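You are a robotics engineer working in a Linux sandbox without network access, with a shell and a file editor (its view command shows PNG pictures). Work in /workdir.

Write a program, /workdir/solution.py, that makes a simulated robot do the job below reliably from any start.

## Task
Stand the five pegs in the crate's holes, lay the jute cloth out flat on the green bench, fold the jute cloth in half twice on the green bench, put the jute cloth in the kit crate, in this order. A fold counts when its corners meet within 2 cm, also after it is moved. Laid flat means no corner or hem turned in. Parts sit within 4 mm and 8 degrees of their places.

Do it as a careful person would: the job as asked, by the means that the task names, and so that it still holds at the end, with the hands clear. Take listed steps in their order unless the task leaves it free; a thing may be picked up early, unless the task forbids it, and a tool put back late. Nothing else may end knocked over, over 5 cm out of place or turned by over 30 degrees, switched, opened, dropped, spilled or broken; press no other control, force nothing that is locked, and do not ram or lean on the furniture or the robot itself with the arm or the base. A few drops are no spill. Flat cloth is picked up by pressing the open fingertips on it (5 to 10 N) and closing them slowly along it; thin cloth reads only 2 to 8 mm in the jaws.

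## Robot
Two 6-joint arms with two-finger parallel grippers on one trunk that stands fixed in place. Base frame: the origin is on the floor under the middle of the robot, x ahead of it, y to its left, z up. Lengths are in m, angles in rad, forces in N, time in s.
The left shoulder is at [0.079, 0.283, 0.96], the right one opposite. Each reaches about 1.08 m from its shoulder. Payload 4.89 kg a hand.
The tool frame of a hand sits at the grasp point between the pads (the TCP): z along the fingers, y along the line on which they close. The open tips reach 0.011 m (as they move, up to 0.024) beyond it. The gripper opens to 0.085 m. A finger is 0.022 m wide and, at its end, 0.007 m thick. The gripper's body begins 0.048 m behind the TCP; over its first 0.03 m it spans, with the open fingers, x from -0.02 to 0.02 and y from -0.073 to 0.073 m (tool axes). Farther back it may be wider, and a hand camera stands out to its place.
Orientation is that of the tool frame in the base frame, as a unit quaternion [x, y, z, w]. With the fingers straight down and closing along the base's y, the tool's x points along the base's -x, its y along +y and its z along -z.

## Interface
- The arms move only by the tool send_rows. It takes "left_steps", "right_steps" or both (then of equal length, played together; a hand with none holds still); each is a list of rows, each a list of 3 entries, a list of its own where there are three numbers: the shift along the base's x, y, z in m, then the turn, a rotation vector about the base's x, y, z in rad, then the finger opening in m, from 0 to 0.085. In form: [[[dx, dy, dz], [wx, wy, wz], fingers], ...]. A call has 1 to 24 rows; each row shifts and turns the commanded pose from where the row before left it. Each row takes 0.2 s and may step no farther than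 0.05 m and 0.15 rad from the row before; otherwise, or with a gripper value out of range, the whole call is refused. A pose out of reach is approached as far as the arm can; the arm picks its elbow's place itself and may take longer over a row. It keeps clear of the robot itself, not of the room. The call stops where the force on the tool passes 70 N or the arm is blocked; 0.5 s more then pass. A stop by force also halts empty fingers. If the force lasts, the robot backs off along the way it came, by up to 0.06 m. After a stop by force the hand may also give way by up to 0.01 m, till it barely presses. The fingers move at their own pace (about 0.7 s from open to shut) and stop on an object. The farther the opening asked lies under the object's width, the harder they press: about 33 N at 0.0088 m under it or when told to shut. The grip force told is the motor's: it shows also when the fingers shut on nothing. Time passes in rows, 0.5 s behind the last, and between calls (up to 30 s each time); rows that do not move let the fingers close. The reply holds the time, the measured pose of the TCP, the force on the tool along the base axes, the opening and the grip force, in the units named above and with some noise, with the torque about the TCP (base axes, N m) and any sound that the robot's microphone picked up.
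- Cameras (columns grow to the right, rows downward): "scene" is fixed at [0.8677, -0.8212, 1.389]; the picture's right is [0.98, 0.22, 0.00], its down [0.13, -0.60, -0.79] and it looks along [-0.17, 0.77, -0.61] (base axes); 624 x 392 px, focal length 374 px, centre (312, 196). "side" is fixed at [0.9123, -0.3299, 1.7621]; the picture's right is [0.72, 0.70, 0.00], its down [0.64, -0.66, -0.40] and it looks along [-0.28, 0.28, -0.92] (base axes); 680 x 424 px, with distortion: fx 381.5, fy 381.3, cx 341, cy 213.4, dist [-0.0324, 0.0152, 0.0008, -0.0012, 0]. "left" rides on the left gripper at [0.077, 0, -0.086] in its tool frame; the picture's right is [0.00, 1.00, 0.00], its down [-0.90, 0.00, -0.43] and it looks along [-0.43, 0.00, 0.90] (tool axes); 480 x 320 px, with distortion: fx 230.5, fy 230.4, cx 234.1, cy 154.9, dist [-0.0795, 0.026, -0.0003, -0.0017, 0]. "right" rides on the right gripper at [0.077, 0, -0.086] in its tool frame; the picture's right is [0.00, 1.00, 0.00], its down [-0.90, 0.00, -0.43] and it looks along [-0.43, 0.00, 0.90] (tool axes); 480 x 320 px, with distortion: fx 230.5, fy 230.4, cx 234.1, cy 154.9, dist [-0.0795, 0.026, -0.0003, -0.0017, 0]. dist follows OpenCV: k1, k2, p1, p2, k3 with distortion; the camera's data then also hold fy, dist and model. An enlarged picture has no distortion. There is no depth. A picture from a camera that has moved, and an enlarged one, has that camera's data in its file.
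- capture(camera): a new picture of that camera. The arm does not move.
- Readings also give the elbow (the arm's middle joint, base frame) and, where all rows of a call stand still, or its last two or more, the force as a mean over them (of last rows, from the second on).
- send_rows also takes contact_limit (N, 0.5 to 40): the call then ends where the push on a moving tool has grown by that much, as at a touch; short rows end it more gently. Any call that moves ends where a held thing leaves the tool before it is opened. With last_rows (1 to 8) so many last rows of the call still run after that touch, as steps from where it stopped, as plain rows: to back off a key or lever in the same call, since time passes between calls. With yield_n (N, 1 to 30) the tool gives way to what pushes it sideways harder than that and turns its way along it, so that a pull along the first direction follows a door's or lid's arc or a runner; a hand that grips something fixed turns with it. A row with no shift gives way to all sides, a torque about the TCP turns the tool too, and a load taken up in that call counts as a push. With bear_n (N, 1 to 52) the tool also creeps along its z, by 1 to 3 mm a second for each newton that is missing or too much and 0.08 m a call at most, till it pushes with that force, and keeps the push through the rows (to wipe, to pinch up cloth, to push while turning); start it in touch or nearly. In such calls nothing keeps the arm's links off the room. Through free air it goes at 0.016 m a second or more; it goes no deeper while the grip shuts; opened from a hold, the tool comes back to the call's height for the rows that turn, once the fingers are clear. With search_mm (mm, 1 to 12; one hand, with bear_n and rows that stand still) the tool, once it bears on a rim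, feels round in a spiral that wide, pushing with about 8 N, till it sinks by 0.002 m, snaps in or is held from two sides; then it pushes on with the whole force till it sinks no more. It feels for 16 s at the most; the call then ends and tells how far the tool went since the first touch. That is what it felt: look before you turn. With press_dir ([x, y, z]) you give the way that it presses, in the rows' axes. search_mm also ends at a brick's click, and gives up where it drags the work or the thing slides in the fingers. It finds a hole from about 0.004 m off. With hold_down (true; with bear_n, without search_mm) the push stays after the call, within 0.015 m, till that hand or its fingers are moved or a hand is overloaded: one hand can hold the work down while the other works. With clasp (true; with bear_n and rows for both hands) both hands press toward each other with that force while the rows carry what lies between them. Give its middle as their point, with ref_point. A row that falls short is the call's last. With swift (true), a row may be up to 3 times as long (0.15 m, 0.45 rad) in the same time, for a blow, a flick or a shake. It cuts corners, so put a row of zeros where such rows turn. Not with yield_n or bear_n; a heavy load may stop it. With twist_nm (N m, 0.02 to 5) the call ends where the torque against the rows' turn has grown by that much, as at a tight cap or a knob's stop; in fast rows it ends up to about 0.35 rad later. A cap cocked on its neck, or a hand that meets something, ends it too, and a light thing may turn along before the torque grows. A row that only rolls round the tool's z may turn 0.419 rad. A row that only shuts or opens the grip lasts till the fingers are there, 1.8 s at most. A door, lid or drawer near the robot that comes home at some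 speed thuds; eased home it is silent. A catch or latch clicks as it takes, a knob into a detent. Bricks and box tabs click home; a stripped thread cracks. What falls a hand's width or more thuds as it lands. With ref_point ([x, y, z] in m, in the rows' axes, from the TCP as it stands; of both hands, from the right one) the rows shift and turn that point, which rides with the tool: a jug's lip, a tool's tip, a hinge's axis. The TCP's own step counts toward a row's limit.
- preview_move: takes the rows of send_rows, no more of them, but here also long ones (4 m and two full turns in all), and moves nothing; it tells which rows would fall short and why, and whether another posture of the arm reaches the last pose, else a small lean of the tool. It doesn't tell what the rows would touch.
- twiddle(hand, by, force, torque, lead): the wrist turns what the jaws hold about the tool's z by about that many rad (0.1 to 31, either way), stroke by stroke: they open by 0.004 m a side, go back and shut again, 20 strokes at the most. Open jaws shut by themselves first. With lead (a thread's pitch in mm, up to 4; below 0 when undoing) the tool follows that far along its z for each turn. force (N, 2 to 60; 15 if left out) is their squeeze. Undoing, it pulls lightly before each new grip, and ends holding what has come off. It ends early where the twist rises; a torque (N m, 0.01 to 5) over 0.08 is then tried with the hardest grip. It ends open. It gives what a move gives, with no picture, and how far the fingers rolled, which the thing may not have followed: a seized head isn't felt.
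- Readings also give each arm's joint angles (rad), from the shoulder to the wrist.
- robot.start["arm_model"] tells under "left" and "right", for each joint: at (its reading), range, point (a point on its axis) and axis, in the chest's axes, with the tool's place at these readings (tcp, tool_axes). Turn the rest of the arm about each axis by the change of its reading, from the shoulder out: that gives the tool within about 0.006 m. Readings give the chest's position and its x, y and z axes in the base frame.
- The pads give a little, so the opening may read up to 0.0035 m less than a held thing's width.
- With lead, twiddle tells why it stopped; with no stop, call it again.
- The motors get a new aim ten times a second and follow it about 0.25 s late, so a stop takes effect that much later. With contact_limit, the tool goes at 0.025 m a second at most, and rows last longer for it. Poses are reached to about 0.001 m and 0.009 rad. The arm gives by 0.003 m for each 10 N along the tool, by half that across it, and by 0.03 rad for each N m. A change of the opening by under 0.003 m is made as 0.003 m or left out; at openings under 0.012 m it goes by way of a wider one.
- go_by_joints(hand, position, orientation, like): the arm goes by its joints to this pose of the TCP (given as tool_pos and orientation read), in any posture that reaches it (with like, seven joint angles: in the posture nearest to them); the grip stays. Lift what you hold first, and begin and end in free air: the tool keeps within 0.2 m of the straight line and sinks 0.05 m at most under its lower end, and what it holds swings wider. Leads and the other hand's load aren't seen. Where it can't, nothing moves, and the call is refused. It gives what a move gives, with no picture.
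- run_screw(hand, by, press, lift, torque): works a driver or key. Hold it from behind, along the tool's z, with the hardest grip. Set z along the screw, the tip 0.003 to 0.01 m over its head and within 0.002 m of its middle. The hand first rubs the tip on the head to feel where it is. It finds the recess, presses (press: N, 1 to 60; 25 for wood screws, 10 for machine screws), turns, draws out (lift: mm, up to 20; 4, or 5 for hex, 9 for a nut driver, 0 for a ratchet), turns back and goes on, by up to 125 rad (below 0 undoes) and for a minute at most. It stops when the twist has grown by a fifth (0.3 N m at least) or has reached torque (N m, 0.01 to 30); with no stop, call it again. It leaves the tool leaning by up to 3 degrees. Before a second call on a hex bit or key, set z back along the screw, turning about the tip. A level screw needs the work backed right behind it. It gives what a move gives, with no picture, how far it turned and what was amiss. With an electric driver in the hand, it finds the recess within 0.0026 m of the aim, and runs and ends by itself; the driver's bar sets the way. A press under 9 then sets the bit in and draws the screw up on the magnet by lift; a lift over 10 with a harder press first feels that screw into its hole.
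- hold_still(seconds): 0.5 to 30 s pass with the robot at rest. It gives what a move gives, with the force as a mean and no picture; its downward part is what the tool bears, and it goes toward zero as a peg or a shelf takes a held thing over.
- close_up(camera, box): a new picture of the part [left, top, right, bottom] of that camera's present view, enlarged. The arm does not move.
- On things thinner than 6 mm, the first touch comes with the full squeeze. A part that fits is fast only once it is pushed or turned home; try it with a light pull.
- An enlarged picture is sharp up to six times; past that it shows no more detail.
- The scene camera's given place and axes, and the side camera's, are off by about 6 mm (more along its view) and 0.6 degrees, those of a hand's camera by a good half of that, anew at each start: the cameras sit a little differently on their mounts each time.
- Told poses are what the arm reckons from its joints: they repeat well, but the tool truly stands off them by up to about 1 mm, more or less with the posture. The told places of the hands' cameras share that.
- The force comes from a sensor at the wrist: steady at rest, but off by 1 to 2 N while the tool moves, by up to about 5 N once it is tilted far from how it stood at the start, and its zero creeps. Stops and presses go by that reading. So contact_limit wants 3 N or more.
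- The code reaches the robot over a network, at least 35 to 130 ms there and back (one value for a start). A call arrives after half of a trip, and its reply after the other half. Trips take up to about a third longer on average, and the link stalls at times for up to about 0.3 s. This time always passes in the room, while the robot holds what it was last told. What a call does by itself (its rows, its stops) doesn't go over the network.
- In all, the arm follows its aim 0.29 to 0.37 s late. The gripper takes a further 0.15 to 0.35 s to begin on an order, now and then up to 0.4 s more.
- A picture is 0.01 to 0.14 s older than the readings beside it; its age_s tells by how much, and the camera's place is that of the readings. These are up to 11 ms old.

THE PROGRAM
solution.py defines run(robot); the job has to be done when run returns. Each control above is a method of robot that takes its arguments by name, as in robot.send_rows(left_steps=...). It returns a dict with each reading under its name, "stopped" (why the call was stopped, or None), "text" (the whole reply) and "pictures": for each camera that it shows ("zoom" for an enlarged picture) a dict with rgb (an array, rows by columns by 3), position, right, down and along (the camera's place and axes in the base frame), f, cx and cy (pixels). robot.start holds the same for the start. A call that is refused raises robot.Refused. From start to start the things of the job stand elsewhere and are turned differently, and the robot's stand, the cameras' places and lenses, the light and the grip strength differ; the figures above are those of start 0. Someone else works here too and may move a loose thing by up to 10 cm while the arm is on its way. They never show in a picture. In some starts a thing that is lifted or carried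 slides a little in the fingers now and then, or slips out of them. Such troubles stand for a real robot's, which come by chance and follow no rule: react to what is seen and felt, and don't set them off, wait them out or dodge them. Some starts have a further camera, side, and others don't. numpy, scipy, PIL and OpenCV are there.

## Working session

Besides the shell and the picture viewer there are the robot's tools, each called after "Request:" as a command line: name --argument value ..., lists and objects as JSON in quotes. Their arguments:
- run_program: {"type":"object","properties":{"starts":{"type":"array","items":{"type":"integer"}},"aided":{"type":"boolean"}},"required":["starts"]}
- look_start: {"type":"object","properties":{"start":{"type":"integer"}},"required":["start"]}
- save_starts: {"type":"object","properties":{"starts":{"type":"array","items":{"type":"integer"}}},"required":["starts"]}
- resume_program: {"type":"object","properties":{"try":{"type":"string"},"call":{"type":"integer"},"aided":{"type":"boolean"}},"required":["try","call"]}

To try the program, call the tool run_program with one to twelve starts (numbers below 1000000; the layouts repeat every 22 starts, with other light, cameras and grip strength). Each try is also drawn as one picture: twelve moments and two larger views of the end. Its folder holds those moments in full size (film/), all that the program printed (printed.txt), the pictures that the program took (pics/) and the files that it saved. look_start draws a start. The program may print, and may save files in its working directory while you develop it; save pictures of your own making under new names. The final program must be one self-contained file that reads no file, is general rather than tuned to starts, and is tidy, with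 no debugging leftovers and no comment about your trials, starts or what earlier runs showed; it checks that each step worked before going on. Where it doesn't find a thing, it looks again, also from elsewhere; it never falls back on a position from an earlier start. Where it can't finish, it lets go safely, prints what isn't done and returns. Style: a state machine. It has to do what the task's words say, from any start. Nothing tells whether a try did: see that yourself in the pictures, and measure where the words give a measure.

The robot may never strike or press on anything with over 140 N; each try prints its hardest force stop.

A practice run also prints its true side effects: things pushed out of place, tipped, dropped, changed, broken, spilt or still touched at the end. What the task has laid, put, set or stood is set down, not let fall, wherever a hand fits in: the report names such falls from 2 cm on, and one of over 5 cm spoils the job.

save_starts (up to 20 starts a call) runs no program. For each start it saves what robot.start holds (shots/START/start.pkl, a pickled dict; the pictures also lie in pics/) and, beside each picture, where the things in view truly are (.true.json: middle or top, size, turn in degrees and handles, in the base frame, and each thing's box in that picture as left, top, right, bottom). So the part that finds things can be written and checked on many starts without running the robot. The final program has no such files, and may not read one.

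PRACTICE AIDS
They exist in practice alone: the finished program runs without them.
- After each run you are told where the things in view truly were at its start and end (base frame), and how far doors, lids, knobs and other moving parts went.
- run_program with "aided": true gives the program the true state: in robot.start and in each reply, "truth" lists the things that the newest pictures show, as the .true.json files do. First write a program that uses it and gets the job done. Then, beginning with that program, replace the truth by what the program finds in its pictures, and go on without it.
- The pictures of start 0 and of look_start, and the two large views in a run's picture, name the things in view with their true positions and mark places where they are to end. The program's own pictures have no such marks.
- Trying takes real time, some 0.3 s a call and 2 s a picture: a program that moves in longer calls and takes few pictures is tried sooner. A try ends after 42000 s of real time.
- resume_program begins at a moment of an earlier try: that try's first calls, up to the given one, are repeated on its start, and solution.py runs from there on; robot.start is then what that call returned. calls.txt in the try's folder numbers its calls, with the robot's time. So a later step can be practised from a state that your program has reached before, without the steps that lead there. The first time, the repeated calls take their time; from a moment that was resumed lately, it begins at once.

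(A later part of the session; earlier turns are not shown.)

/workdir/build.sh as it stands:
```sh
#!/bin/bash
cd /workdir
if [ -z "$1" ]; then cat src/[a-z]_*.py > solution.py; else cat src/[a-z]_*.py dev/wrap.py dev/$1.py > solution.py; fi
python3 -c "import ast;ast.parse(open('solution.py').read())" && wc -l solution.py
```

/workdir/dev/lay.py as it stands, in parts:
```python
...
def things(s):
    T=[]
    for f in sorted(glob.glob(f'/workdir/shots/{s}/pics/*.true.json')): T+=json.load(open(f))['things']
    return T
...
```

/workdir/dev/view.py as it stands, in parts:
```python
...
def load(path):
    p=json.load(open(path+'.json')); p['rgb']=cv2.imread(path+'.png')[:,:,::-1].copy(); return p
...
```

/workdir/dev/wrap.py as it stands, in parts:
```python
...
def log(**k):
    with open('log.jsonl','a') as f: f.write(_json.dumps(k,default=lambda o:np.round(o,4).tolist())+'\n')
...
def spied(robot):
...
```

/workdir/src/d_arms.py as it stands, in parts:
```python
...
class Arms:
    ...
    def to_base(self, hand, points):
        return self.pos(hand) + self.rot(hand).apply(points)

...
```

Request:
run_program --starts '[220,221,222,223,224,225,226,227,228,229,230]'

```text
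start 220: the program ran to its end; ended at 424 s after 257 calls; force stops 0; side effects: none; picture: runs/075_start220/film.png
truly, at the start (base frame, m): ground peg middle [0.67, 0.26, 0.798], turned -82.0 degrees; ground peg middle [0.699, 0.313, 0.798], turned -82.0 degrees; ground peg middle [0.741, 0.27, 0.798], turned -82.0 degrees; ground peg middle [0.77, 0.323, 0.798], turned -82.0 degrees; ground peg middle [0.812, 0.28, 0.798], turned -82.0 degrees; jute cloth middle [0.791, -0.028, 0.743], its own corners [[0.688, 0.161, 0.741], [0.61, -0.175, 0.742], [0.663, -0.083, 0.742], [0.806, 0.04, 0.743]], 56% lying open; green bench top [0.86, -0.01, 0.74], turned -90.0 degrees; kit crate top [0.839, -0.37, 0.745], turned -90.0 degrees; peg block middle [0.739, 0.297, 0.757], turned -82.0 degrees; kit crate middle [0.82, -0.37, 0.76], turned -90.0 degrees
truly, at the end (base frame, m): ground peg middle [0.678, -0.467, 0.798], turned 109.0 degrees; ground peg middle [0.679, -0.322, 0.798], turned 107.0 degrees; ground peg middle [0.681, -0.418, 0.798], turned 105.0 degrees; ground peg middle [0.679, -0.274, 0.798], turned 106.0 degrees; ground peg middle [0.679, -0.369, 0.798], turned 106.0 degrees; jute cloth middle [0.845, -0.38, 0.753], its own corners [[0.741, -0.453, 0.756], [0.74, -0.462, 0.746], [0.738, -0.46, 0.747], [0.739, -0.449, 0.749]], 24% lying open; green bench top [0.86, -0.01, 0.74], turned -90.0 degrees; kit crate top [0.842, -0.37, 0.745], turned -90.0 degrees; kit crate middle [0.822, -0.37, 0.76], turned -90.0 degrees; peg block middle [0.739, 0.297, 0.757], turned -82.0 degrees
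set_peg: the peg's tip is not where it should be

start 221: the program ran to its end; ended at 433 s after 253 calls; force stops 0; side effects: none; picture: runs/075_start221/film.png
truly, at the start (base frame, m): ground peg middle [0.729, 0.13, 0.798], turned -68.0 degrees; ground peg middle [0.744, 0.188, 0.798], turned -68.0 degrees; ground peg middle [0.796, 0.157, 0.798], turned -68.0 degrees; ground peg middle [0.811, 0.215, 0.798], turned -68.0 degrees; ground peg middle [0.863, 0.184, 0.798], turned -68.0 degrees; jute cloth middle [0.834, -0.111, 0.743], its own corners [[0.655, 0.008, 0.741], [0.742, -0.325, 0.742], [0.747, -0.22, 0.742], [0.814, -0.041, 0.744]], 56% lying open; green bench top [0.91, -0.11, 0.74], turned -90.0 degrees; kit crate top [0.889, -0.47, 0.745], turned -90.0 degrees; peg block middle [0.787, 0.182, 0.757], turned -68.0 degrees; kit crate middle [0.87, -0.47, 0.76], turned -90.0 degrees
truly, at the end (base frame, m): ground peg middle [0.727, -0.566, 0.798], turned 135.0 degrees; ground peg middle [0.727, -0.47, 0.798], turned 132.0 degrees; ground peg middle [0.727, -0.518, 0.798], turned 132.0 degrees; ground peg middle [0.727, -0.374, 0.798], turned 128.0 degrees; ground peg middle [0.727, -0.423, 0.798], turned 130.0 degrees; jute cloth middle [0.889, -0.47, 0.75], its own corners [[0.802, -0.562, 0.753], [0.787, -0.564, 0.746], [0.787, -0.564, 0.748], [0.799, -0.56, 0.749]], 26% lying open; green bench top [0.91, -0.11, 0.74], turned -90.0 degrees; kit crate top [0.888, -0.47, 0.745], turned -90.0 degrees; kit crate middle [0.868, -0.47, 0.76], turned -90.0 degrees; peg block middle [0.787, 0.182, 0.757], turned -68.0 degrees

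start 222: the program ran to its end; ended at 410 s after 241 calls; force stops 0; side effects: none; picture: runs/075_start222/film.png
truly, at the start (base frame, m): ground peg middle [0.718, 0.284, 0.798], turned -72.0 degrees; ground peg middle [0.737, 0.34, 0.798], turned -72.0 degrees; ground peg middle [0.786, 0.306, 0.798], turned -72.0 degrees; ground peg middle [0.806, 0.363, 0.798], turned -72.0 degrees; ground peg middle [0.855, 0.328, 0.798], turned -72.0 degrees; jute cloth middle [0.778, -0.016, 0.744], its own corners [[0.634, 0.144, 0.741], [0.635, -0.2, 0.742], [0.666, -0.099, 0.742], [0.775, 0.054, 0.743]], 55% lying open; green bench top [0.86, -0.01, 0.74], turned -90.0 degrees; kit crate top [0.839, -0.37, 0.745], turned -90.0 degrees; kit crate middle [0.82, -0.37, 0.76], turned -90.0 degrees; peg block middle [0.779, 0.332, 0.757], turned -72.0 degrees
truly, at the end (base frame, m): ground peg middle [0.677, -0.466, 0.798], turned 121.0 degrees; ground peg middle [0.679, -0.37, 0.798], turned 114.0 degrees; ground peg middle [0.679, -0.419, 0.798], turned 116.0 degrees; ground peg middle [0.679, -0.274, 0.798], turned 111.0 degrees; ground peg middle [0.677, -0.322, 0.798], turned 114.0 degrees; jute cloth middle [0.837, -0.364, 0.75], its own corners [[0.749, -0.463, 0.753], [0.738, -0.455, 0.746], [0.738, -0.454, 0.748], [0.746, -0.457, 0.749]], 26% lying open; green bench top [0.86, -0.01, 0.74], turned -90.0 degrees; kit crate top [0.84, -0.37, 0.745], turned -90.0 degrees; kit crate middle [0.821, -0.37, 0.76], turned -90.0 degrees; peg block middle [0.779, 0.332, 0.757], turned -72.0 degrees

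start 223: the program ran to its end; ended at 319 s after 224 calls; force stops 0; side effects: none; picture: runs/075_start223/film.png
truly, at the start (base frame, m): ground peg middle [0.691, 0.36, 0.798], turned -127.0 degrees; ground peg middle [0.749, 0.376, 0.798], turned -127.0 degrees; ground peg middle [0.749, 0.316, 0.798], turned -127.0 degrees; ground peg middle [0.806, 0.333, 0.798], turned -127.0 degrees; ground peg middle [0.806, 0.273, 0.798], turned -127.0 degrees; jute cloth middle [0.867, -0.004, 0.744], its own corners [[0.724, 0.157, 0.741], [0.723, -0.187, 0.742], [0.755, -0.087, 0.742], [0.865, 0.066, 0.743]], 56% lying open; green bench top [0.86, -0.01, 0.74], turned -90.0 degrees; kit crate top [0.839, -0.37, 0.745], turned -90.0 degrees; peg block middle [0.766, 0.336, 0.757], turned -127.0 degrees; kit crate middle [0.82, -0.37, 0.76], turned -90.0 degrees
truly, at the end (base frame, m): ground peg middle [0.691, 0.36, 0.798], turned -127.0 degrees; ground peg middle [0.749, 0.376, 0.798], turned -127.0 degrees; ground peg middle [0.756, 0.054, 0.749], turned -154.0 degrees; ground peg middle [0.736, 0.061, 0.749], turned -154.0 degrees; ground peg middle [0.678, 0.06, 0.748], turned -28.0 degrees; jute cloth middle [0.867, -0.004, 0.743], its own corners [[0.724, 0.157, 0.741], [0.723, -0.187, 0.742], [0.755, -0.087, 0.742], [0.865, 0.066, 0.743]], 56% lying open; green bench top [0.86, -0.01, 0.74], turned -90.0 degrees; kit crate top [0.83, -0.372, 0.745], turned -92.0 degrees; peg block middle [0.766, 0.336, 0.757], turned -127.0 degrees; kit crate middle [0.811, -0.372, 0.76], turned -92.0 degrees
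set_peg: the peg's tip is not where it should be
set_peg: the peg's tip is not where it should be
set_peg: the peg's tip is not where it should be
set_peg: the peg's tip is not where it should be
set_peg: the peg's tip is not where it should be
set_peg: the peg's tip is not where it should be
set_peg: the peg's tip is not where it should be
set_peg: the peg's tip is not where it should be
set_peg: the peg's tip is not where it should be
Not done: stand the pegs in the crate; lay the cloth flat; fold it once; fold it twice; put it in the crate

start 224: the program ran to its end; ended at 418 s after 242 calls; force stops 0; side effects: none; picture: runs/075_start224/film.png
truly, at the start (base frame, m): ground peg middle [0.696, 0.211, 0.798], turned -74.0 degrees; ground peg middle [0.718, 0.267, 0.798], turned -74.0 degrees; ground peg middle [0.765, 0.231, 0.798], turned -74.0 degrees; ground peg middle [0.787, 0.287, 0.798], turned -74.0 degrees; ground peg middle [0.835, 0.25, 0.798], turned -74.0 degrees; jute cloth middle [0.855, 0.004, 0.743], its own corners [[0.744, 0.189, 0.741], [0.679, -0.149, 0.742], [0.729, -0.056, 0.742], [0.867, 0.072, 0.744]], 56% lying open; green bench top [0.86, -0.01, 0.74], turned -90.0 degrees; kit crate top [0.839, -0.37, 0.745], turned -90.0 degrees; peg block middle [0.759, 0.257, 0.757], turned -74.0 degrees
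truly, at the end (base frame, m): ground peg middle [0.675, -0.466, 0.798], turned 124.0 degrees; ground peg middle [0.675, -0.371, 0.798], turned 110.0 degrees; ground peg middle [0.675, -0.419, 0.798], turned 121.0 degrees; ground peg middle [0.676, -0.274, 0.798], turned 111.0 degrees; ground peg middle [0.675, -0.321, 0.798], turned 114.0 degrees; jute cloth middle [0.836, -0.371, 0.753], its own corners [[0.74, -0.46, 0.752], [0.728, -0.449, 0.746], [0.729, -0.451, 0.747], [0.742, -0.459, 0.749]], 25% lying open; green bench top [0.86, -0.01, 0.74], turned -90.0 degrees; kit crate top [0.836, -0.371, 0.745], turned -90.0 degrees; kit crate middle [0.817, -0.371, 0.76], turned -90.0 degrees; peg block middle [0.758, 0.252, 0.757], turned -72.0 degrees

start 225: the program ran to its end; ended at 405 s after 242 calls; force stops 0; side effects: none; picture: runs/075_start225/film.png
truly, at the start (base frame, m): ground peg middle [0.826, 0.277, 0.798], turned -58.0 degrees; ground peg middle [0.83, 0.336, 0.798], turned -58.0 degrees; ground peg middle [0.887, 0.315, 0.798], turned -58.0 degrees; ground peg middle [0.891, 0.375, 0.798], turned -58.0 degrees; ground peg middle [0.947, 0.354, 0.798], turned -58.0 degrees; jute cloth middle [0.862, -0.003, 0.744], its own corners [[0.682, 0.116, 0.741], [0.769, -0.217, 0.742], [0.774, -0.111, 0.742], [0.843, 0.064, 0.743]], 56% lying open; green bench top [0.86, -0.01, 0.74], turned -90.0 degrees; kit crate top [0.839, -0.37, 0.745], turned -90.0 degrees; peg block middle [0.874, 0.338, 0.757], turned -58.0 degrees; kit crate middle [0.82, -0.37, 0.76], turned -90.0 degrees
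truly, at the end (base frame, m): ground peg middle [0.678, -0.465, 0.798], turned 135.0 degrees; ground peg middle [0.678, -0.418, 0.798], turned 129.0 degrees; ground peg middle [0.678, -0.369, 0.798], turned 131.0 degrees; ground peg middle [0.676, -0.321, 0.798], turned 126.0 degrees; ground peg middle [0.678, -0.273, 0.798], turned 131.0 degrees; jute cloth middle [0.841, -0.369, 0.749], its own corners [[0.743, -0.458, 0.752], [0.736, -0.453, 0.746], [0.738, -0.452, 0.748], [0.741, -0.452, 0.751]], 26% lying open; green bench top [0.86, -0.01, 0.74], turned -90.0 degrees; kit crate top [0.839, -0.37, 0.745], turned -90.0 degrees; kit crate middle [0.819, -0.37, 0.76], turned -90.0 degrees; peg block middle [0.874, 0.338, 0.757], turned -58.0 degrees

start 226: the program ran to its end; ended at 417 s after 241 calls; force stops 0; side effects: none; picture: runs/075_start226/film.png
truly, at the start (base frame, m): ground peg middle [0.727, 0.25, 0.798], turned -82.0 degrees; ground peg middle [0.756, 0.302, 0.798], turned -82.0 degrees; ground peg middle [0.798, 0.26, 0.798], turned -82.0 degrees; ground peg middle [0.827, 0.312, 0.798], turned -82.0 degrees; ground peg middle [0.869, 0.27, 0.798], turned -82.0 degrees; jute cloth middle [0.789, -0.07, 0.744], its own corners [[0.647, 0.092, 0.741], [0.644, -0.252, 0.742], [0.676, -0.152, 0.742], [0.788, -0.001, 0.743]], 55% lying open; green bench top [0.86, -0.06, 0.74], turned -90.0 degrees; kit crate top [0.839, -0.42, 0.745], turned -90.0 degrees; kit crate middle [0.82, -0.42, 0.76], turned -90.0 degrees
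truly, at the end (base frame, m): ground peg middle [0.679, -0.517, 0.798], turned 111.0 degrees; ground peg middle [0.679, -0.373, 0.798], turned 107.0 degrees; ground peg middle [0.679, -0.469, 0.798], turned 108.0 degrees; ground peg middle [0.679, -0.325, 0.798], turned 105.0 degrees; ground peg middle [0.679, -0.421, 0.798], turned 108.0 degrees; jute cloth middle [0.835, -0.412, 0.75], its own corners [[0.746, -0.513, 0.752], [0.734, -0.502, 0.746], [0.735, -0.5, 0.748], [0.745, -0.506, 0.748]], 26% lying open; green bench top [0.86, -0.06, 0.74], turned -90.0 degrees; kit crate top [0.84, -0.421, 0.745], turned -90.0 degrees; kit crate middle [0.82, -0.421, 0.76], turned -90.0 degrees; peg block middle [0.796, 0.286, 0.757], turned -82.0 degrees

start 227: the program ran to its end; ended at 425 s after 241 calls; force stops 0; side effects: none; picture: runs/075_start227/film.png
truly, at the start (base frame, m): ground peg middle [0.733, 0.233, 0.798], turned -69.0 degrees; ground peg middle [0.75, 0.291, 0.798], turned -69.0 degrees; ground peg middle [0.801, 0.259, 0.798], turned -69.0 degrees; ground peg middle [0.818, 0.316, 0.798], turned -69.0 degrees; ground peg middle [0.868, 0.284, 0.798], turned -69.0 degrees; jute cloth middle [0.833, -0.041, 0.744], its own corners [[0.707, 0.133, 0.741], [0.672, -0.209, 0.742], [0.713, -0.113, 0.742], [0.837, 0.03, 0.744]], 55% lying open; green bench top [0.86, -0.01, 0.74], turned -90.0 degrees; kit crate top [0.839, -0.37, 0.745], turned -90.0 degrees; kit crate middle [0.82, -0.37, 0.76], turned -90.0 degrees; peg block middle [0.793, 0.284, 0.757], turned -69.0 degrees
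truly, at the end (base frame, m): ground peg middle [0.675, -0.465, 0.798], turned 127.0 degrees; ground peg middle [0.673, -0.369, 0.798], turned 122.0 degrees; ground peg middle [0.673, -0.417, 0.798], turned 124.0 degrees; ground peg middle [0.674, -0.274, 0.798], turned 119.0 degrees; ground peg middle [0.674, -0.321, 0.798], turned 120.0 degrees; jute cloth middle [0.832, -0.369, 0.75], its own corners [[0.738, -0.461, 0.752], [0.733, -0.455, 0.746], [0.73, -0.453, 0.747], [0.729, -0.449, 0.75]], 26% lying open; green bench top [0.86, -0.01, 0.74], turned -90.0 degrees; kit crate top [0.837, -0.37, 0.745], turned -90.0 degrees; kit crate middle [0.817, -0.37, 0.76], turned -90.0 degrees; peg block middle [0.793, 0.284, 0.757], turned -69.0 degrees

start 228: the program ran to its end; ended at 426 s after 241 calls; force stops 0; side effects: none; picture: runs/075_start228/film.png
truly, at the start (base frame, m): ground peg middle [0.704, 0.307, 0.798], turned -78.0 degrees; ground peg middle [0.729, 0.361, 0.798], turned -78.0 degrees; ground peg middle [0.774, 0.322, 0.798], turned -78.0 degrees; ground peg middle [0.799, 0.377, 0.798], turned -78.0 degrees; ground peg middle [0.844, 0.337, 0.798], turned -78.0 degrees; jute cloth middle [0.816, 0.126, 0.743], its own corners [[0.658, 0.272, 0.741], [0.693, -0.07, 0.742], [0.714, 0.032, 0.742], [0.806, 0.196, 0.743]], 55% lying open; green bench top [0.86, 0.09, 0.74], turned -90.0 degrees; kit crate top [0.839, -0.27, 0.745], turned -90.0 degrees; kit crate middle [0.82, -0.27, 0.76], turned -90.0 degrees; peg block middle [0.77, 0.348, 0.757], turned -78.0 degrees
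truly, at the end (base frame, m): ground peg middle [0.676, -0.367, 0.798], turned 112.0 degrees; ground peg middle [0.677, -0.222, 0.798], turned 107.0 degrees; ground peg middle [0.676, -0.318, 0.798], turned 109.0 degrees; ground peg middle [0.677, -0.174, 0.798], turned 105.0 degrees; ground peg middle [0.677, -0.27, 0.798], turned 107.0 degrees; jute cloth middle [0.842, -0.278, 0.75], its own corners [[0.741, -0.356, 0.753], [0.732, -0.361, 0.746], [0.732, -0.361, 0.75], [0.74, -0.352, 0.751]], 26% lying open; green bench top [0.86, 0.09, 0.74], turned -90.0 degrees; kit crate top [0.837, -0.27, 0.745], turned -90.0 degrees; kit crate middle [0.818, -0.27, 0.76], turned -90.0 degrees; peg block middle [0.766, 0.336, 0.757], turned -73.0 degrees

start 229: the program ran to its end; ended at 413 s after 241 calls; force stops 0; side effects: none; picture: runs/075_start229/film.png
truly, at the start (base frame, m): ground peg middle [0.807, 0.277, 0.798], turned -63.0 degrees; ground peg middle [0.818, 0.336, 0.798], turned -63.0 degrees; ground peg middle [0.872, 0.309, 0.798], turned -63.0 degrees; ground peg middle [0.882, 0.368, 0.798], turned -63.0 degrees; ground peg middle [0.936, 0.341, 0.798], turned -63.0 degrees; jute cloth middle [0.826, 0.1, 0.744], its own corners [[0.692, 0.269, 0.742], [0.674, -0.075, 0.742], [0.71, 0.023, 0.742], [0.827, 0.17, 0.743]], 55% lying open; green bench top [0.86, 0.04, 0.74], turned -90.0 degrees; kit crate top [0.839, -0.32, 0.745], turned -90.0 degrees; kit crate middle [0.82, -0.32, 0.76], turned -90.0 degrees; peg block middle [0.861, 0.334, 0.757], turned -63.0 degrees
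truly, at the end (base frame, m): ground peg middle [0.676, -0.416, 0.798], turned 136.0 degrees; ground peg middle [0.676, -0.32, 0.798], turned 127.0 degrees; ground peg middle [0.677, -0.368, 0.798], turned 126.0 degrees; ground peg middle [0.678, -0.272, 0.798], turned 136.0 degrees; ground peg middle [0.678, -0.223, 0.798], turned 123.0 degrees; jute cloth middle [0.841, -0.321, 0.754], its own corners [[0.743, -0.408, 0.752], [0.743, -0.409, 0.746], [0.743, -0.407, 0.748], [0.743, -0.41, 0.75]], 24% lying open; green bench top [0.86, 0.04, 0.74], turned -90.0 degrees; kit crate top [0.839, -0.32, 0.745], turned -90.0 degrees; kit crate middle [0.82, -0.32, 0.76], turned -90.0 degrees; peg block middle [0.861, 0.334, 0.757], turned -63.0 degrees

start 230: the program ran to its end; ended at 420 s after 257 calls; force stops 0; side effects: none; picture: runs/075_start230/film.png
truly, at the start (base frame, m): ground peg middle [0.715, 0.261, 0.798], turned -109.0 degrees; ground peg middle [0.764, 0.295, 0.798], turned -109.0 degrees; ground peg middle [0.783, 0.238, 0.798], turned -109.0 degrees; ground peg middle [0.832, 0.272, 0.798], turned -109.0 degrees; ground peg middle [0.851, 0.215, 0.798], turned -109.0 degrees; jute cloth middle [0.838, 0.038, 0.744], its own corners [[0.709, 0.209, 0.741], [0.681, -0.134, 0.742], [0.72, -0.035, 0.742], [0.841, 0.108, 0.744]], 55% lying open; green bench top [0.86, -0.01, 0.74], turned -90.0 degrees; kit crate top [0.839, -0.37, 0.745], turned -90.0 degrees; peg block middle [0.793, 0.262, 0.757], turned -109.0 degrees; kit crate middle [0.82, -0.37, 0.76], turned -90.0 degrees
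truly, at the end (base frame, m): ground peg middle [0.68, -0.37, 0.798], turned 75.0 degrees; ground peg middle [0.679, -0.274, 0.798], turned 78.0 degrees; ground peg middle [0.679, -0.466, 0.798], turned 81.0 degrees; ground peg middle [0.677, -0.322, 0.798], turned 76.0 degrees; ground peg middle [0.677, -0.418, 0.798], turned 83.0 degrees; jute cloth middle [0.834, -0.365, 0.75], its own corners [[0.741, -0.46, 0.753], [0.739, -0.46, 0.746], [0.739, -0.458, 0.748], [0.739, -0.456, 0.749]], 26% lying open; green bench top [0.86, -0.01, 0.74], turned -90.0 degrees; kit crate top [0.84, -0.37, 0.745], turned -90.0 degrees; kit crate middle [0.821, -0.37, 0.76], turned -90.0 degrees; peg block middle [0.793, 0.262, 0.757], turned -109.0 degrees
set_peg: the peg's tip is not where it should be
```

```bash
cd /workdir && ls runs/075_start223 runs/075_start223/pics | head -80; sed -n 1,70p runs/075_start223/calls.txt | cut -c1-150
```

```text
runs/075_start223:
calls.txt
film
film.png
pics
printed.txt
solution.py

runs/075_start223/pics:
000_left.json
000_left.png
000_right.json
000_right.png
000_scene.json
000_scene.png
000_side.json
000_side.png
002_left.json
002_left.png
003_right.json
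003_right.png
005_left.json
005_left.png
006_right.json
006_right.png
009_left.json
009_left.png
010_right.json
010_right.png
012_right.json
012_right.png
014_right.json
014_right.png
015_right.json
015_right.png
018_right.json
018_right.png
020_right.json
020_right.png
022_left.json
022_left.png
024_left.json
024_left.png
027_left.json
027_left.png
033_left.json
033_left.png
034_right.json
034_right.png
042_right.json
042_right.png
044_right.json
044_right.png
048_right.json
048_right.png
051_right.json
051_right.png
059_right.json
059_right.png
062_right.json
062_right.png
064_right.json
064_right.png
068_right.json
068_right.png
071_right.json
071_right.png
079_right.json
079_right.png
081_right.json
081_right.png
083_right.json
083_right.png
087_right.json
087_right.png
091_right.json
091_right.png
104_right.json
104_right.png
106_left.json
1 2.0 s send_rows
2 2.0 s capture
3 2.1 s capture
4 3.6 s send_rows
5 3.7 s capture
6 3.8 s capture
7 5.1 s send_rows
8 5.2 s capture
9 5.2 s capture
10 7.3 s send_rows
11 7.4 s capture
12 9.0 s send_rows
13 9.1 s capture
14 9.2 s capture
15 11.0 s send_rows
16 11.0 s capture
17 12.8 s send_rows
18 12.9 s capture
19 14.3 s send_rows
20 14.4 s capture
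21 15.8 s send_rows
22 15.8 s capture
23 17.6 s send_rows
24 17.7 s capture
25 20.9 s send_rows
26 22.4 s send_rows
27 24.0 s send_rows
28 27.9 s send_rows
29 28.0 s capture
30 28.1 s capture
31 32.4 s send_rows
32 34.0 s send_rows
33 35.5 s send_rows
34 36.9 s send_rows
35 40.2 s send_rows
36 40.3 s capture
37 41.8 s send_rows
38 41.9 s capture
39 43.1 s send_rows
40 45.8 s send_rows
41 45.8 s capture
42 47.4 s send_rows
43 49.9 s send_rows
44 49.9 s capture
45 50.9 s send_rows
46 52.4 s send_rows
47 55.8 s send_rows
48 58.1 s send_rows
49 60.7 s send_rows
50 60.7 s capture
51 63.4 s send_rows
52 63.4 s capture
53 65.0 s send_rows
54 65.1 s capture
55 66.2 s send_rows
56 68.8 s send_rows
57 68.8 s capture
58 70.4 s send_rows
59 72.7 s send_rows
60 72.8 s capture
61 73.7 s send_rows
62 75.2 s send_rows
63 76.6 s send_rows
64 79.0 s send_rows
65 81.5 s send_rows
66 81.6 s capture
67 84.2 s send_rows
68 84.3 s capture
69 85.8 s send_rows
70 85.9 s capture
```

View /workdir/runs/075_start223/film.png

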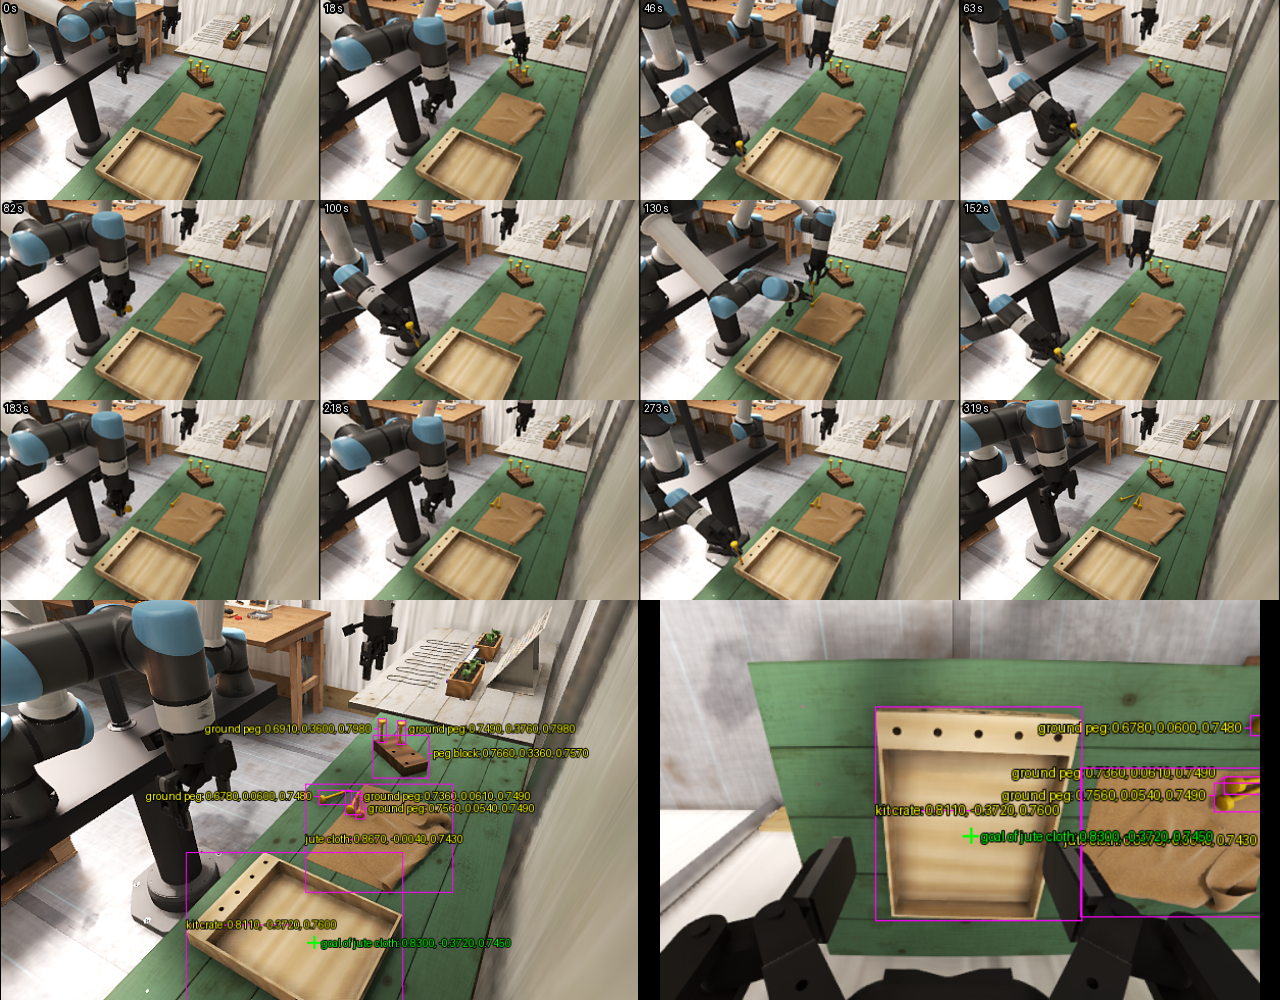

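```bash
cd /workdir && python3 - <<'E'
from PIL import Image
import glob
d='runs/075_start223/pics/'
names=['042','044','048','051','062','064','068','071']
ims=[Image.open(d+n+'_right.png').crop((150,20,330,200)).resize((360,360),Image.LANCZOS) for n in names]
W=Image.new('RGB',(1440,720))
for i,m in enumerate(ims): W.paste(m,((i%4)*360,(i//4)*360))
W.save('pics/t223.png')
E
```

```text
(no output)
```

View /workdir/pics/t223.png

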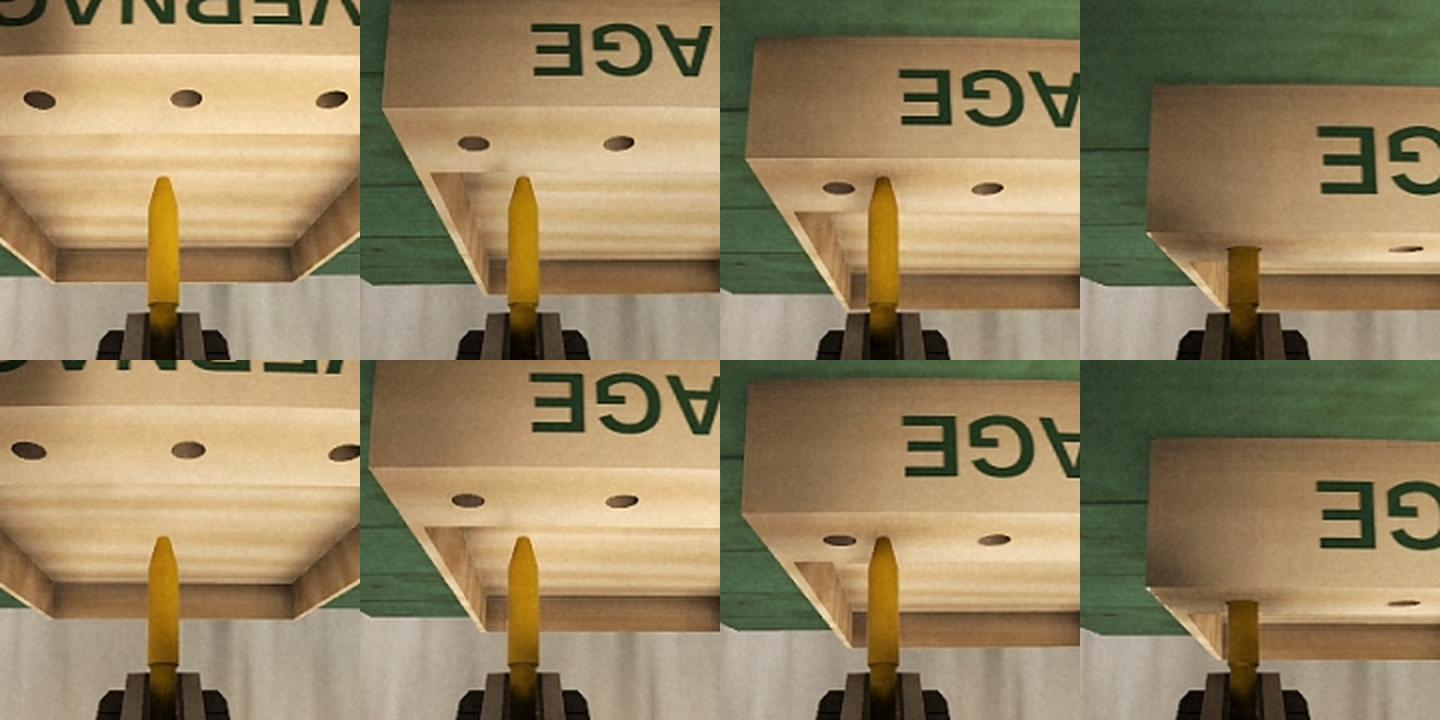

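```bash
cd /workdir && python3 - <<'E'
import json,glob,numpy as np
d='runs/075_start223/pics/'
for f in sorted(glob.glob(d+'*_right.json')):
    j=json.load(open(f)); 
    if abs(j['along'][2])<0.6 or True: print(f[-14:],np.round(j['position'],4),np.round(j['along'],3))
E
cat runs/075_start223/printed.txt | head -3; grep -h '"see_peg"' runs/072_*/log.jsonl | head -3 | cut -c1-900
```

```text
000_right.json [ 0.5297 -0.1647  1.0708] [ 0.43  -0.001 -0.903]
003_right.json [ 0.5818 -0.3593  1.1187] [ 0.43  -0.001 -0.903]
006_right.json [ 0.6629 -0.2997  1.1185] [ 0.43  -0.001 -0.903]
010_right.json [ 0.6019 -0.2603  1.1189] [ 0.433 -0.002 -0.901]
012_right.json [ 0.6018 -0.2599  1.1296] [ 0.433 -0.001 -0.901]
014_right.json [ 0.6358 -0.3721  1.0713] [ 0.432 -0.001 -0.902]
015_right.json [ 0.6358 -0.372   1.0713] [ 0.432 -0.001 -0.902]
018_right.json [ 0.6209 -0.2519  1.0513] [ 0.092 -0.003 -0.996]
020_right.json [ 0.6368 -0.3723  1.0703] [ 0.429  0.001 -0.903]
034_right.json [ 0.7359 -0.2172  0.8785] [ 0.     0.975 -0.223]
042_right.json [ 0.5487 -0.377   0.8648] [ 0.974 -0.006 -0.225]
044_right.json [ 0.543  -0.4504  0.8506] [ 0.976  0.002 -0.219]
048_right.json [ 0.5422 -0.4518  0.8346] [ 0.977  0.    -0.215]
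051_right.json [ 0.5465 -0.4648  0.803 ] [ 0.989 -0.011 -0.147]
059_right.json [ 0.6361 -0.3717  1.0831] [ 0.427 -0.003 -0.904]
062_right.json [ 0.5525 -0.3764  0.8503] [ 0.99  -0.007 -0.144]
064_right.json [ 0.5442 -0.4489  0.8369] [ 0.99   0.    -0.137]
068_right.json [ 0.5431 -0.4515  0.8258] [ 0.989 -0.008 -0.148]
071_right.json [ 0.5444 -0.4653  0.8017] [ 0.993 -0.001 -0.121]
079_right.json [ 0.6353 -0.3711  1.083 ] [ 0.432 -0.006 -0.902]
081_right.json [ 0.5527 -0.3777  0.8472] [ 0.993  0.003 -0.116]
083_right.json [ 0.5441 -0.4482  0.834 ] [ 0.993 -0.006 -0.117]
087_right.json [ 0.5424 -0.451   0.8217] [ 0.993 -0.006 -0.116]
091_right.json [ 0.5432 -0.4645  0.801 ] [ 0.994 -0.005 -0.109]
104_right.json [ 0.6362 -0.3715  1.0698] [ 0.43  -0.001 -0.903]
118_right.json [ 0.7346 -0.217   0.8773] [ 0.002  0.975 -0.221]
125_right.json [ 0.5446 -0.377   0.8654] [ 0.975 -0.004 -0.223]
127_right.json [ 0.539  -0.4493  0.8517] [ 0.975 -0.003 -0.223]
131_right.json [ 0.5379 -0.4513  0.8374] [ 0.974 -0.008 -0.227]
134_right.json [ 0.542  -0.4651  0.8037] [ 0.988 -0.001 -0.153]
142_right.json [ 0.6341 -0.3705  1.0831] [ 0.43  -0.006 -0.903]
144_right.json [ 0.5477 -0.3762  0.8538] [ 0.988 -0.003 -0.152]
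146_right.json [ 0.5393 -0.448   0.8379] [ 0.99  -0.004 -0.142]
149_right.json [ 0.5376 -0.4503  0.8266] [ 0.989 -0.003 -0.146]
153_right.json [ 0.5394 -0.4638  0.8026] [ 0.992 -0.004 -0.122]
160_right.json [ 0.6328 -0.3712  1.0831] [ 0.432 -0.004 -0.902]
162_right.json [ 0.5483 -0.3755  0.8489] [ 0.992  0.002 -0.122]
164_right.json [ 0.5393 -0.447   0.8358] [ 0.992 -0.008 -0.123]
167_right.json [ 0.5372 -0.45    0.8232] [ 0.993 -0.008 -0.122]
171_right.json [ 0.5383 -0.464   0.8014] [ 0.995  0.001 -0.103]
182_right.json [ 0.6314 -0.3701  1.0701] [ 0.432 -0.003 -0.902]
196_right.json [ 0.7356 -0.2158  0.8781] [ 0.002  0.974 -0.227]
203_right.json [ 0.5435 -0.3748  0.8659] [ 0.975 -0.006 -0.223]
205_right.json [ 0.5357 -0.4478  0.8511] [ 0.975 -0.008 -0.224]
208_right.json [ 0.5344 -0.4506  0.8346] [ 0.978  0.    -0.21 ]
211_right.json [ 0.5382 -0.4626  0.8041] [ 0.99  -0.008 -0.141]
218_right.json [ 0.6305 -0.3697  1.083 ] [ 0.43  -0.    -0.903]
220_right.json [ 0.5459 -0.3739  0.8517] [ 0.99  -0.005 -0.139]
222_right.json [ 0.5348 -0.446   0.8381] [ 0.99  -0.005 -0.139]
225_right.json [ 0.5342 -0.4487  0.825 ] [ 0.991 -0.006 -0.134]
229_right.json [ 0.5357 -0.4628  0.8032] [ 0.992 -0.    -0.124]
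235_right.json [ 0.6285 -0.3685  1.0831] [ 0.434 -0.005 -0.901]
237_right.json [ 0.5454 -0.3727  0.8492] [ 0.992 -0.004 -0.122]
240_right.json [ 0.5348 -0.4458  0.8357] [ 0.993 -0.004 -0.12 ]
243_right.json [ 0.5326 -0.4489  0.8233] [ 0.992 -0.005 -0.123]
246_right.json [ 0.5346 -0.4617  0.8019] [ 0.994 -0.004 -0.108]
set_peg: the peg's tip is not where it should be
set_peg: the peg's tip is not where it should be
set_peg: the peg's tip is not where it should be
{"tag": "see_peg", "t": 39.7, "n": 36, "gaps": [0.0449, 0.0088], "C": [[0.688, 0.161, 0.741], [0.61, -0.175, 0.742], [0.663, -0.083, 0.742], [0.806, 0.04, 0.743]], "Q": [[0.688, 0.161, 0.741], [0.61, -0.175, 0.742], [0.817, -0.22, 0.746], [0.905, 0.109, 0.745]], "open": 0.56, "crate": [0.82, -0.37, 0.76, -90.0], "pegs": [[0.678, -0.376, 0.856, 0], [0.699, 0.313, 0.798, 3], [0.741, 0.27, 0.798, 3], [0.77, 0.323, 0.798, 3], [0.812, 0.28, 0.798, 3]], "peg": [[0.678, -0.3764, 0.9054], [0.6772, -0.3756, 0.8043]], "level": null}
{"tag": "see_peg", "t": 41.4, "n": 38, "gaps": [0.0449, 0.0088], "C": [[0.688, 0.161, 0.741], [0.61, -0.175, 0.742], [0.663, -0.083, 0.742], [0.806, 0.04, 0.743]], "Q": [[0.688, 0.161, 0.741], [0.61, -0.175, 0.742], [0.817, -0.22, 0.746], [0.905, 0.109, 0.745]], "open": 0.56, "crate": [0.82, -0.37, 0.76, -90.0], "pegs": [[0.677, -0.453, 0.843, 0], [0.699, 0.313, 0.798, 3], [0.741, 0.27, 0.798, 3], [0.77, 0.323, 0.798, 3], [0.812, 0.28, 0.798, 3]], "peg": [[0.6774, -0.4534, 0.8925], [0.6772, -0.4537, 0.7915]], "level": null}
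{"tag": "see_peg", "t": 44.7, "n": 41, "gaps": [0.0449, 0.0088], "C": [[0.688, 0.161, 0.741], [0.61, -0.175, 0.742], [0.663, -0.083, 0.742], [0.806, 0.04, 0.743]], "Q": [[0.688, 0.161, 0.741], [0.61, -0.175, 0.742], [0.817, -0.22, 0.746], [0.905, 0.109, 0.745]], "open": 0.56, "crate": [0.82, -0.37, 0.76, -90.0], "pegs": [[0.678, -0.453, 0.833, 0], [0.699, 0.313, 0.798, 3], [0.741, 0.27, 0.798, 3], [0.77, 0.323, 0.798, 3], [0.812, 0.28, 0.798, 3]], "peg": [[0.6778, -0.4535, 0.881], [0.6806, -0.4533, 0.7799]], "level": 0.7798854060365414}
```

```bash
cd /workdir && cat > dev/r_pegs3.py <<'E'
def run(robot):
    job,spy=spied(robot); A=job.arms
    feel=A.feel
    def f(hand,goal,step,force):
        r=feel(hand,goal,step,force)
        if hand=='right' and job.peg is not None:
            log(tag='feel',t=spy.clock,n=spy.n,r=r,force=force,tip=A.to_base('right',job.peg),F=A.reply['right_ft_force'],T=A.reply['right_torque'],top=job.top,pegs=[[*t['centre'],t['tilt']] for t in spy.things('ground peg')])
        return r
    A.feel=f
    job.judge_cloth=lambda:None
    job.run()
E
./build.sh r_pegs3
```

```text
1264 solution.py
```

Request:
run_program --starts '[223,220,230]' --aided true

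```text
start 223: the program ran to its end; ended at 238 s after 163 calls; force stops 0; side effects: none; picture: runs/076_start223/film.png
truly, at the start (base frame, m): ground peg middle [0.691, 0.36, 0.798], turned -127.0 degrees; ground peg middle [0.749, 0.376, 0.798], turned -127.0 degrees; ground peg middle [0.749, 0.316, 0.798], turned -127.0 degrees; ground peg middle [0.806, 0.333, 0.798], turned -127.0 degrees; ground peg middle [0.806, 0.273, 0.798], turned -127.0 degrees; jute cloth middle [0.867, -0.004, 0.744], its own corners [[0.724, 0.157, 0.741], [0.723, -0.187, 0.742], [0.755, -0.087, 0.742], [0.865, 0.066, 0.743]], 56% lying open; green bench top [0.86, -0.01, 0.74], turned -90.0 degrees; kit crate top [0.839, -0.37, 0.745], turned -90.0 degrees; peg block middle [0.766, 0.336, 0.757], turned -127.0 degrees; kit crate middle [0.82, -0.37, 0.76], turned -90.0 degrees
truly, at the end (base frame, m): ground peg middle [0.675, -0.321, 0.798], turned 58.0 degrees; ground peg middle [0.675, -0.274, 0.798], turned 55.0 degrees; ground peg middle [0.677, -0.419, 0.798], turned 67.0 degrees; ground peg middle [0.675, -0.369, 0.798], turned 60.0 degrees; ground peg middle [0.676, -0.466, 0.798], turned 65.0 degrees; jute cloth middle [0.867, -0.004, 0.744], its own corners [[0.724, 0.157, 0.741], [0.723, -0.187, 0.742], [0.755, -0.087, 0.742], [0.865, 0.066, 0.743]], 56% lying open; green bench top [0.86, -0.01, 0.74], turned -90.0 degrees; kit crate top [0.838, -0.37, 0.745], turned -90.0 degrees; kit crate middle [0.819, -0.37, 0.76], turned -90.0 degrees; peg block middle [0.766, 0.336, 0.757], turned -127.0 degrees
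Not done: lay the cloth flat; fold it once; fold it twice; put it in the crate

start 220: the program ran to its end; ended at 230 s after 163 calls; force stops 0; side effects: none; picture: runs/076_start220/film.png
truly, at the start (base frame, m): ground peg middle [0.67, 0.26, 0.798], turned -82.0 degrees; ground peg middle [0.699, 0.313, 0.798], turned -82.0 degrees; ground peg middle [0.741, 0.27, 0.798], turned -82.0 degrees; ground peg middle [0.77, 0.323, 0.798], turned -82.0 degrees; ground peg middle [0.812, 0.28, 0.798], turned -82.0 degrees; jute cloth middle [0.791, -0.028, 0.743], its own corners [[0.688, 0.161, 0.741], [0.61, -0.175, 0.742], [0.663, -0.083, 0.742], [0.806, 0.04, 0.743]], 56% lying open; green bench top [0.86, -0.01, 0.74], turned -90.0 degrees; kit crate top [0.839, -0.37, 0.745], turned -90.0 degrees; peg block middle [0.739, 0.297, 0.757], turned -82.0 degrees; kit crate middle [0.82, -0.37, 0.76], turned -90.0 degrees
truly, at the end (base frame, m): ground peg middle [0.677, -0.466, 0.798], turned 109.0 degrees; ground peg middle [0.676, -0.32, 0.798], turned 106.0 degrees; ground peg middle [0.675, -0.418, 0.798], turned 108.0 degrees; ground peg middle [0.678, -0.274, 0.798], turned 106.0 degrees; ground peg middle [0.675, -0.37, 0.798], turned 108.0 degrees; jute cloth middle [0.791, -0.028, 0.743], its own corners [[0.688, 0.161, 0.741], [0.61, -0.175, 0.742], [0.663, -0.083, 0.742], [0.806, 0.04, 0.743]], 56% lying open; green bench top [0.86, -0.01, 0.74], turned -90.0 degrees; kit crate top [0.838, -0.37, 0.745], turned -90.0 degrees; kit crate middle [0.819, -0.37, 0.76], turned -90.0 degrees; peg block middle [0.739, 0.297, 0.757], turned -82.0 degrees
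Not done: lay the cloth flat; fold it once; fold it twice; put it in the crate

start 230: the program ran to its end; ended at 228 s after 163 calls; force stops 0; side effects: none; picture: runs/076_start230/film.png
truly, at the start (base frame, m): ground peg middle [0.715, 0.261, 0.798], turned -109.0 degrees; ground peg middle [0.764, 0.295, 0.798], turned -109.0 degrees; ground peg middle [0.783, 0.238, 0.798], turned -109.0 degrees; ground peg middle [0.832, 0.272, 0.798], turned -109.0 degrees; ground peg middle [0.851, 0.215, 0.798], turned -109.0 degrees; jute cloth middle [0.838, 0.038, 0.744], its own corners [[0.709, 0.209, 0.741], [0.681, -0.134, 0.742], [0.72, -0.035, 0.742], [0.841, 0.108, 0.744]], 55% lying open; green bench top [0.86, -0.01, 0.74], turned -90.0 degrees; kit crate top [0.839, -0.37, 0.745], turned -90.0 degrees; peg block middle [0.793, 0.262, 0.757], turned -109.0 degrees; kit crate middle [0.82, -0.37, 0.76], turned -90.0 degrees
truly, at the end (base frame, m): ground peg middle [0.676, -0.37, 0.798], turned 85.0 degrees; ground peg middle [0.675, -0.274, 0.798], turned 80.0 degrees; ground peg middle [0.675, -0.466, 0.798], turned 81.0 degrees; ground peg middle [0.675, -0.321, 0.798], turned 81.0 degrees; ground peg middle [0.675, -0.418, 0.798], turned 84.0 degrees; jute cloth middle [0.838, 0.038, 0.744], its own corners [[0.709, 0.209, 0.741], [0.681, -0.134, 0.742], [0.72, -0.035, 0.742], [0.841, 0.108, 0.744]], 55% lying open; green bench top [0.86, -0.01, 0.74], turned -90.0 degrees; kit crate top [0.838, -0.37, 0.745], turned -90.0 degrees; kit crate middle [0.818, -0.37, 0.76], turned -90.0 degrees; peg block middle [0.793, 0.262, 0.757], turned -109.0 degrees
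Not done: lay the cloth flat; fold it once; fold it twice; put it in the crate
```

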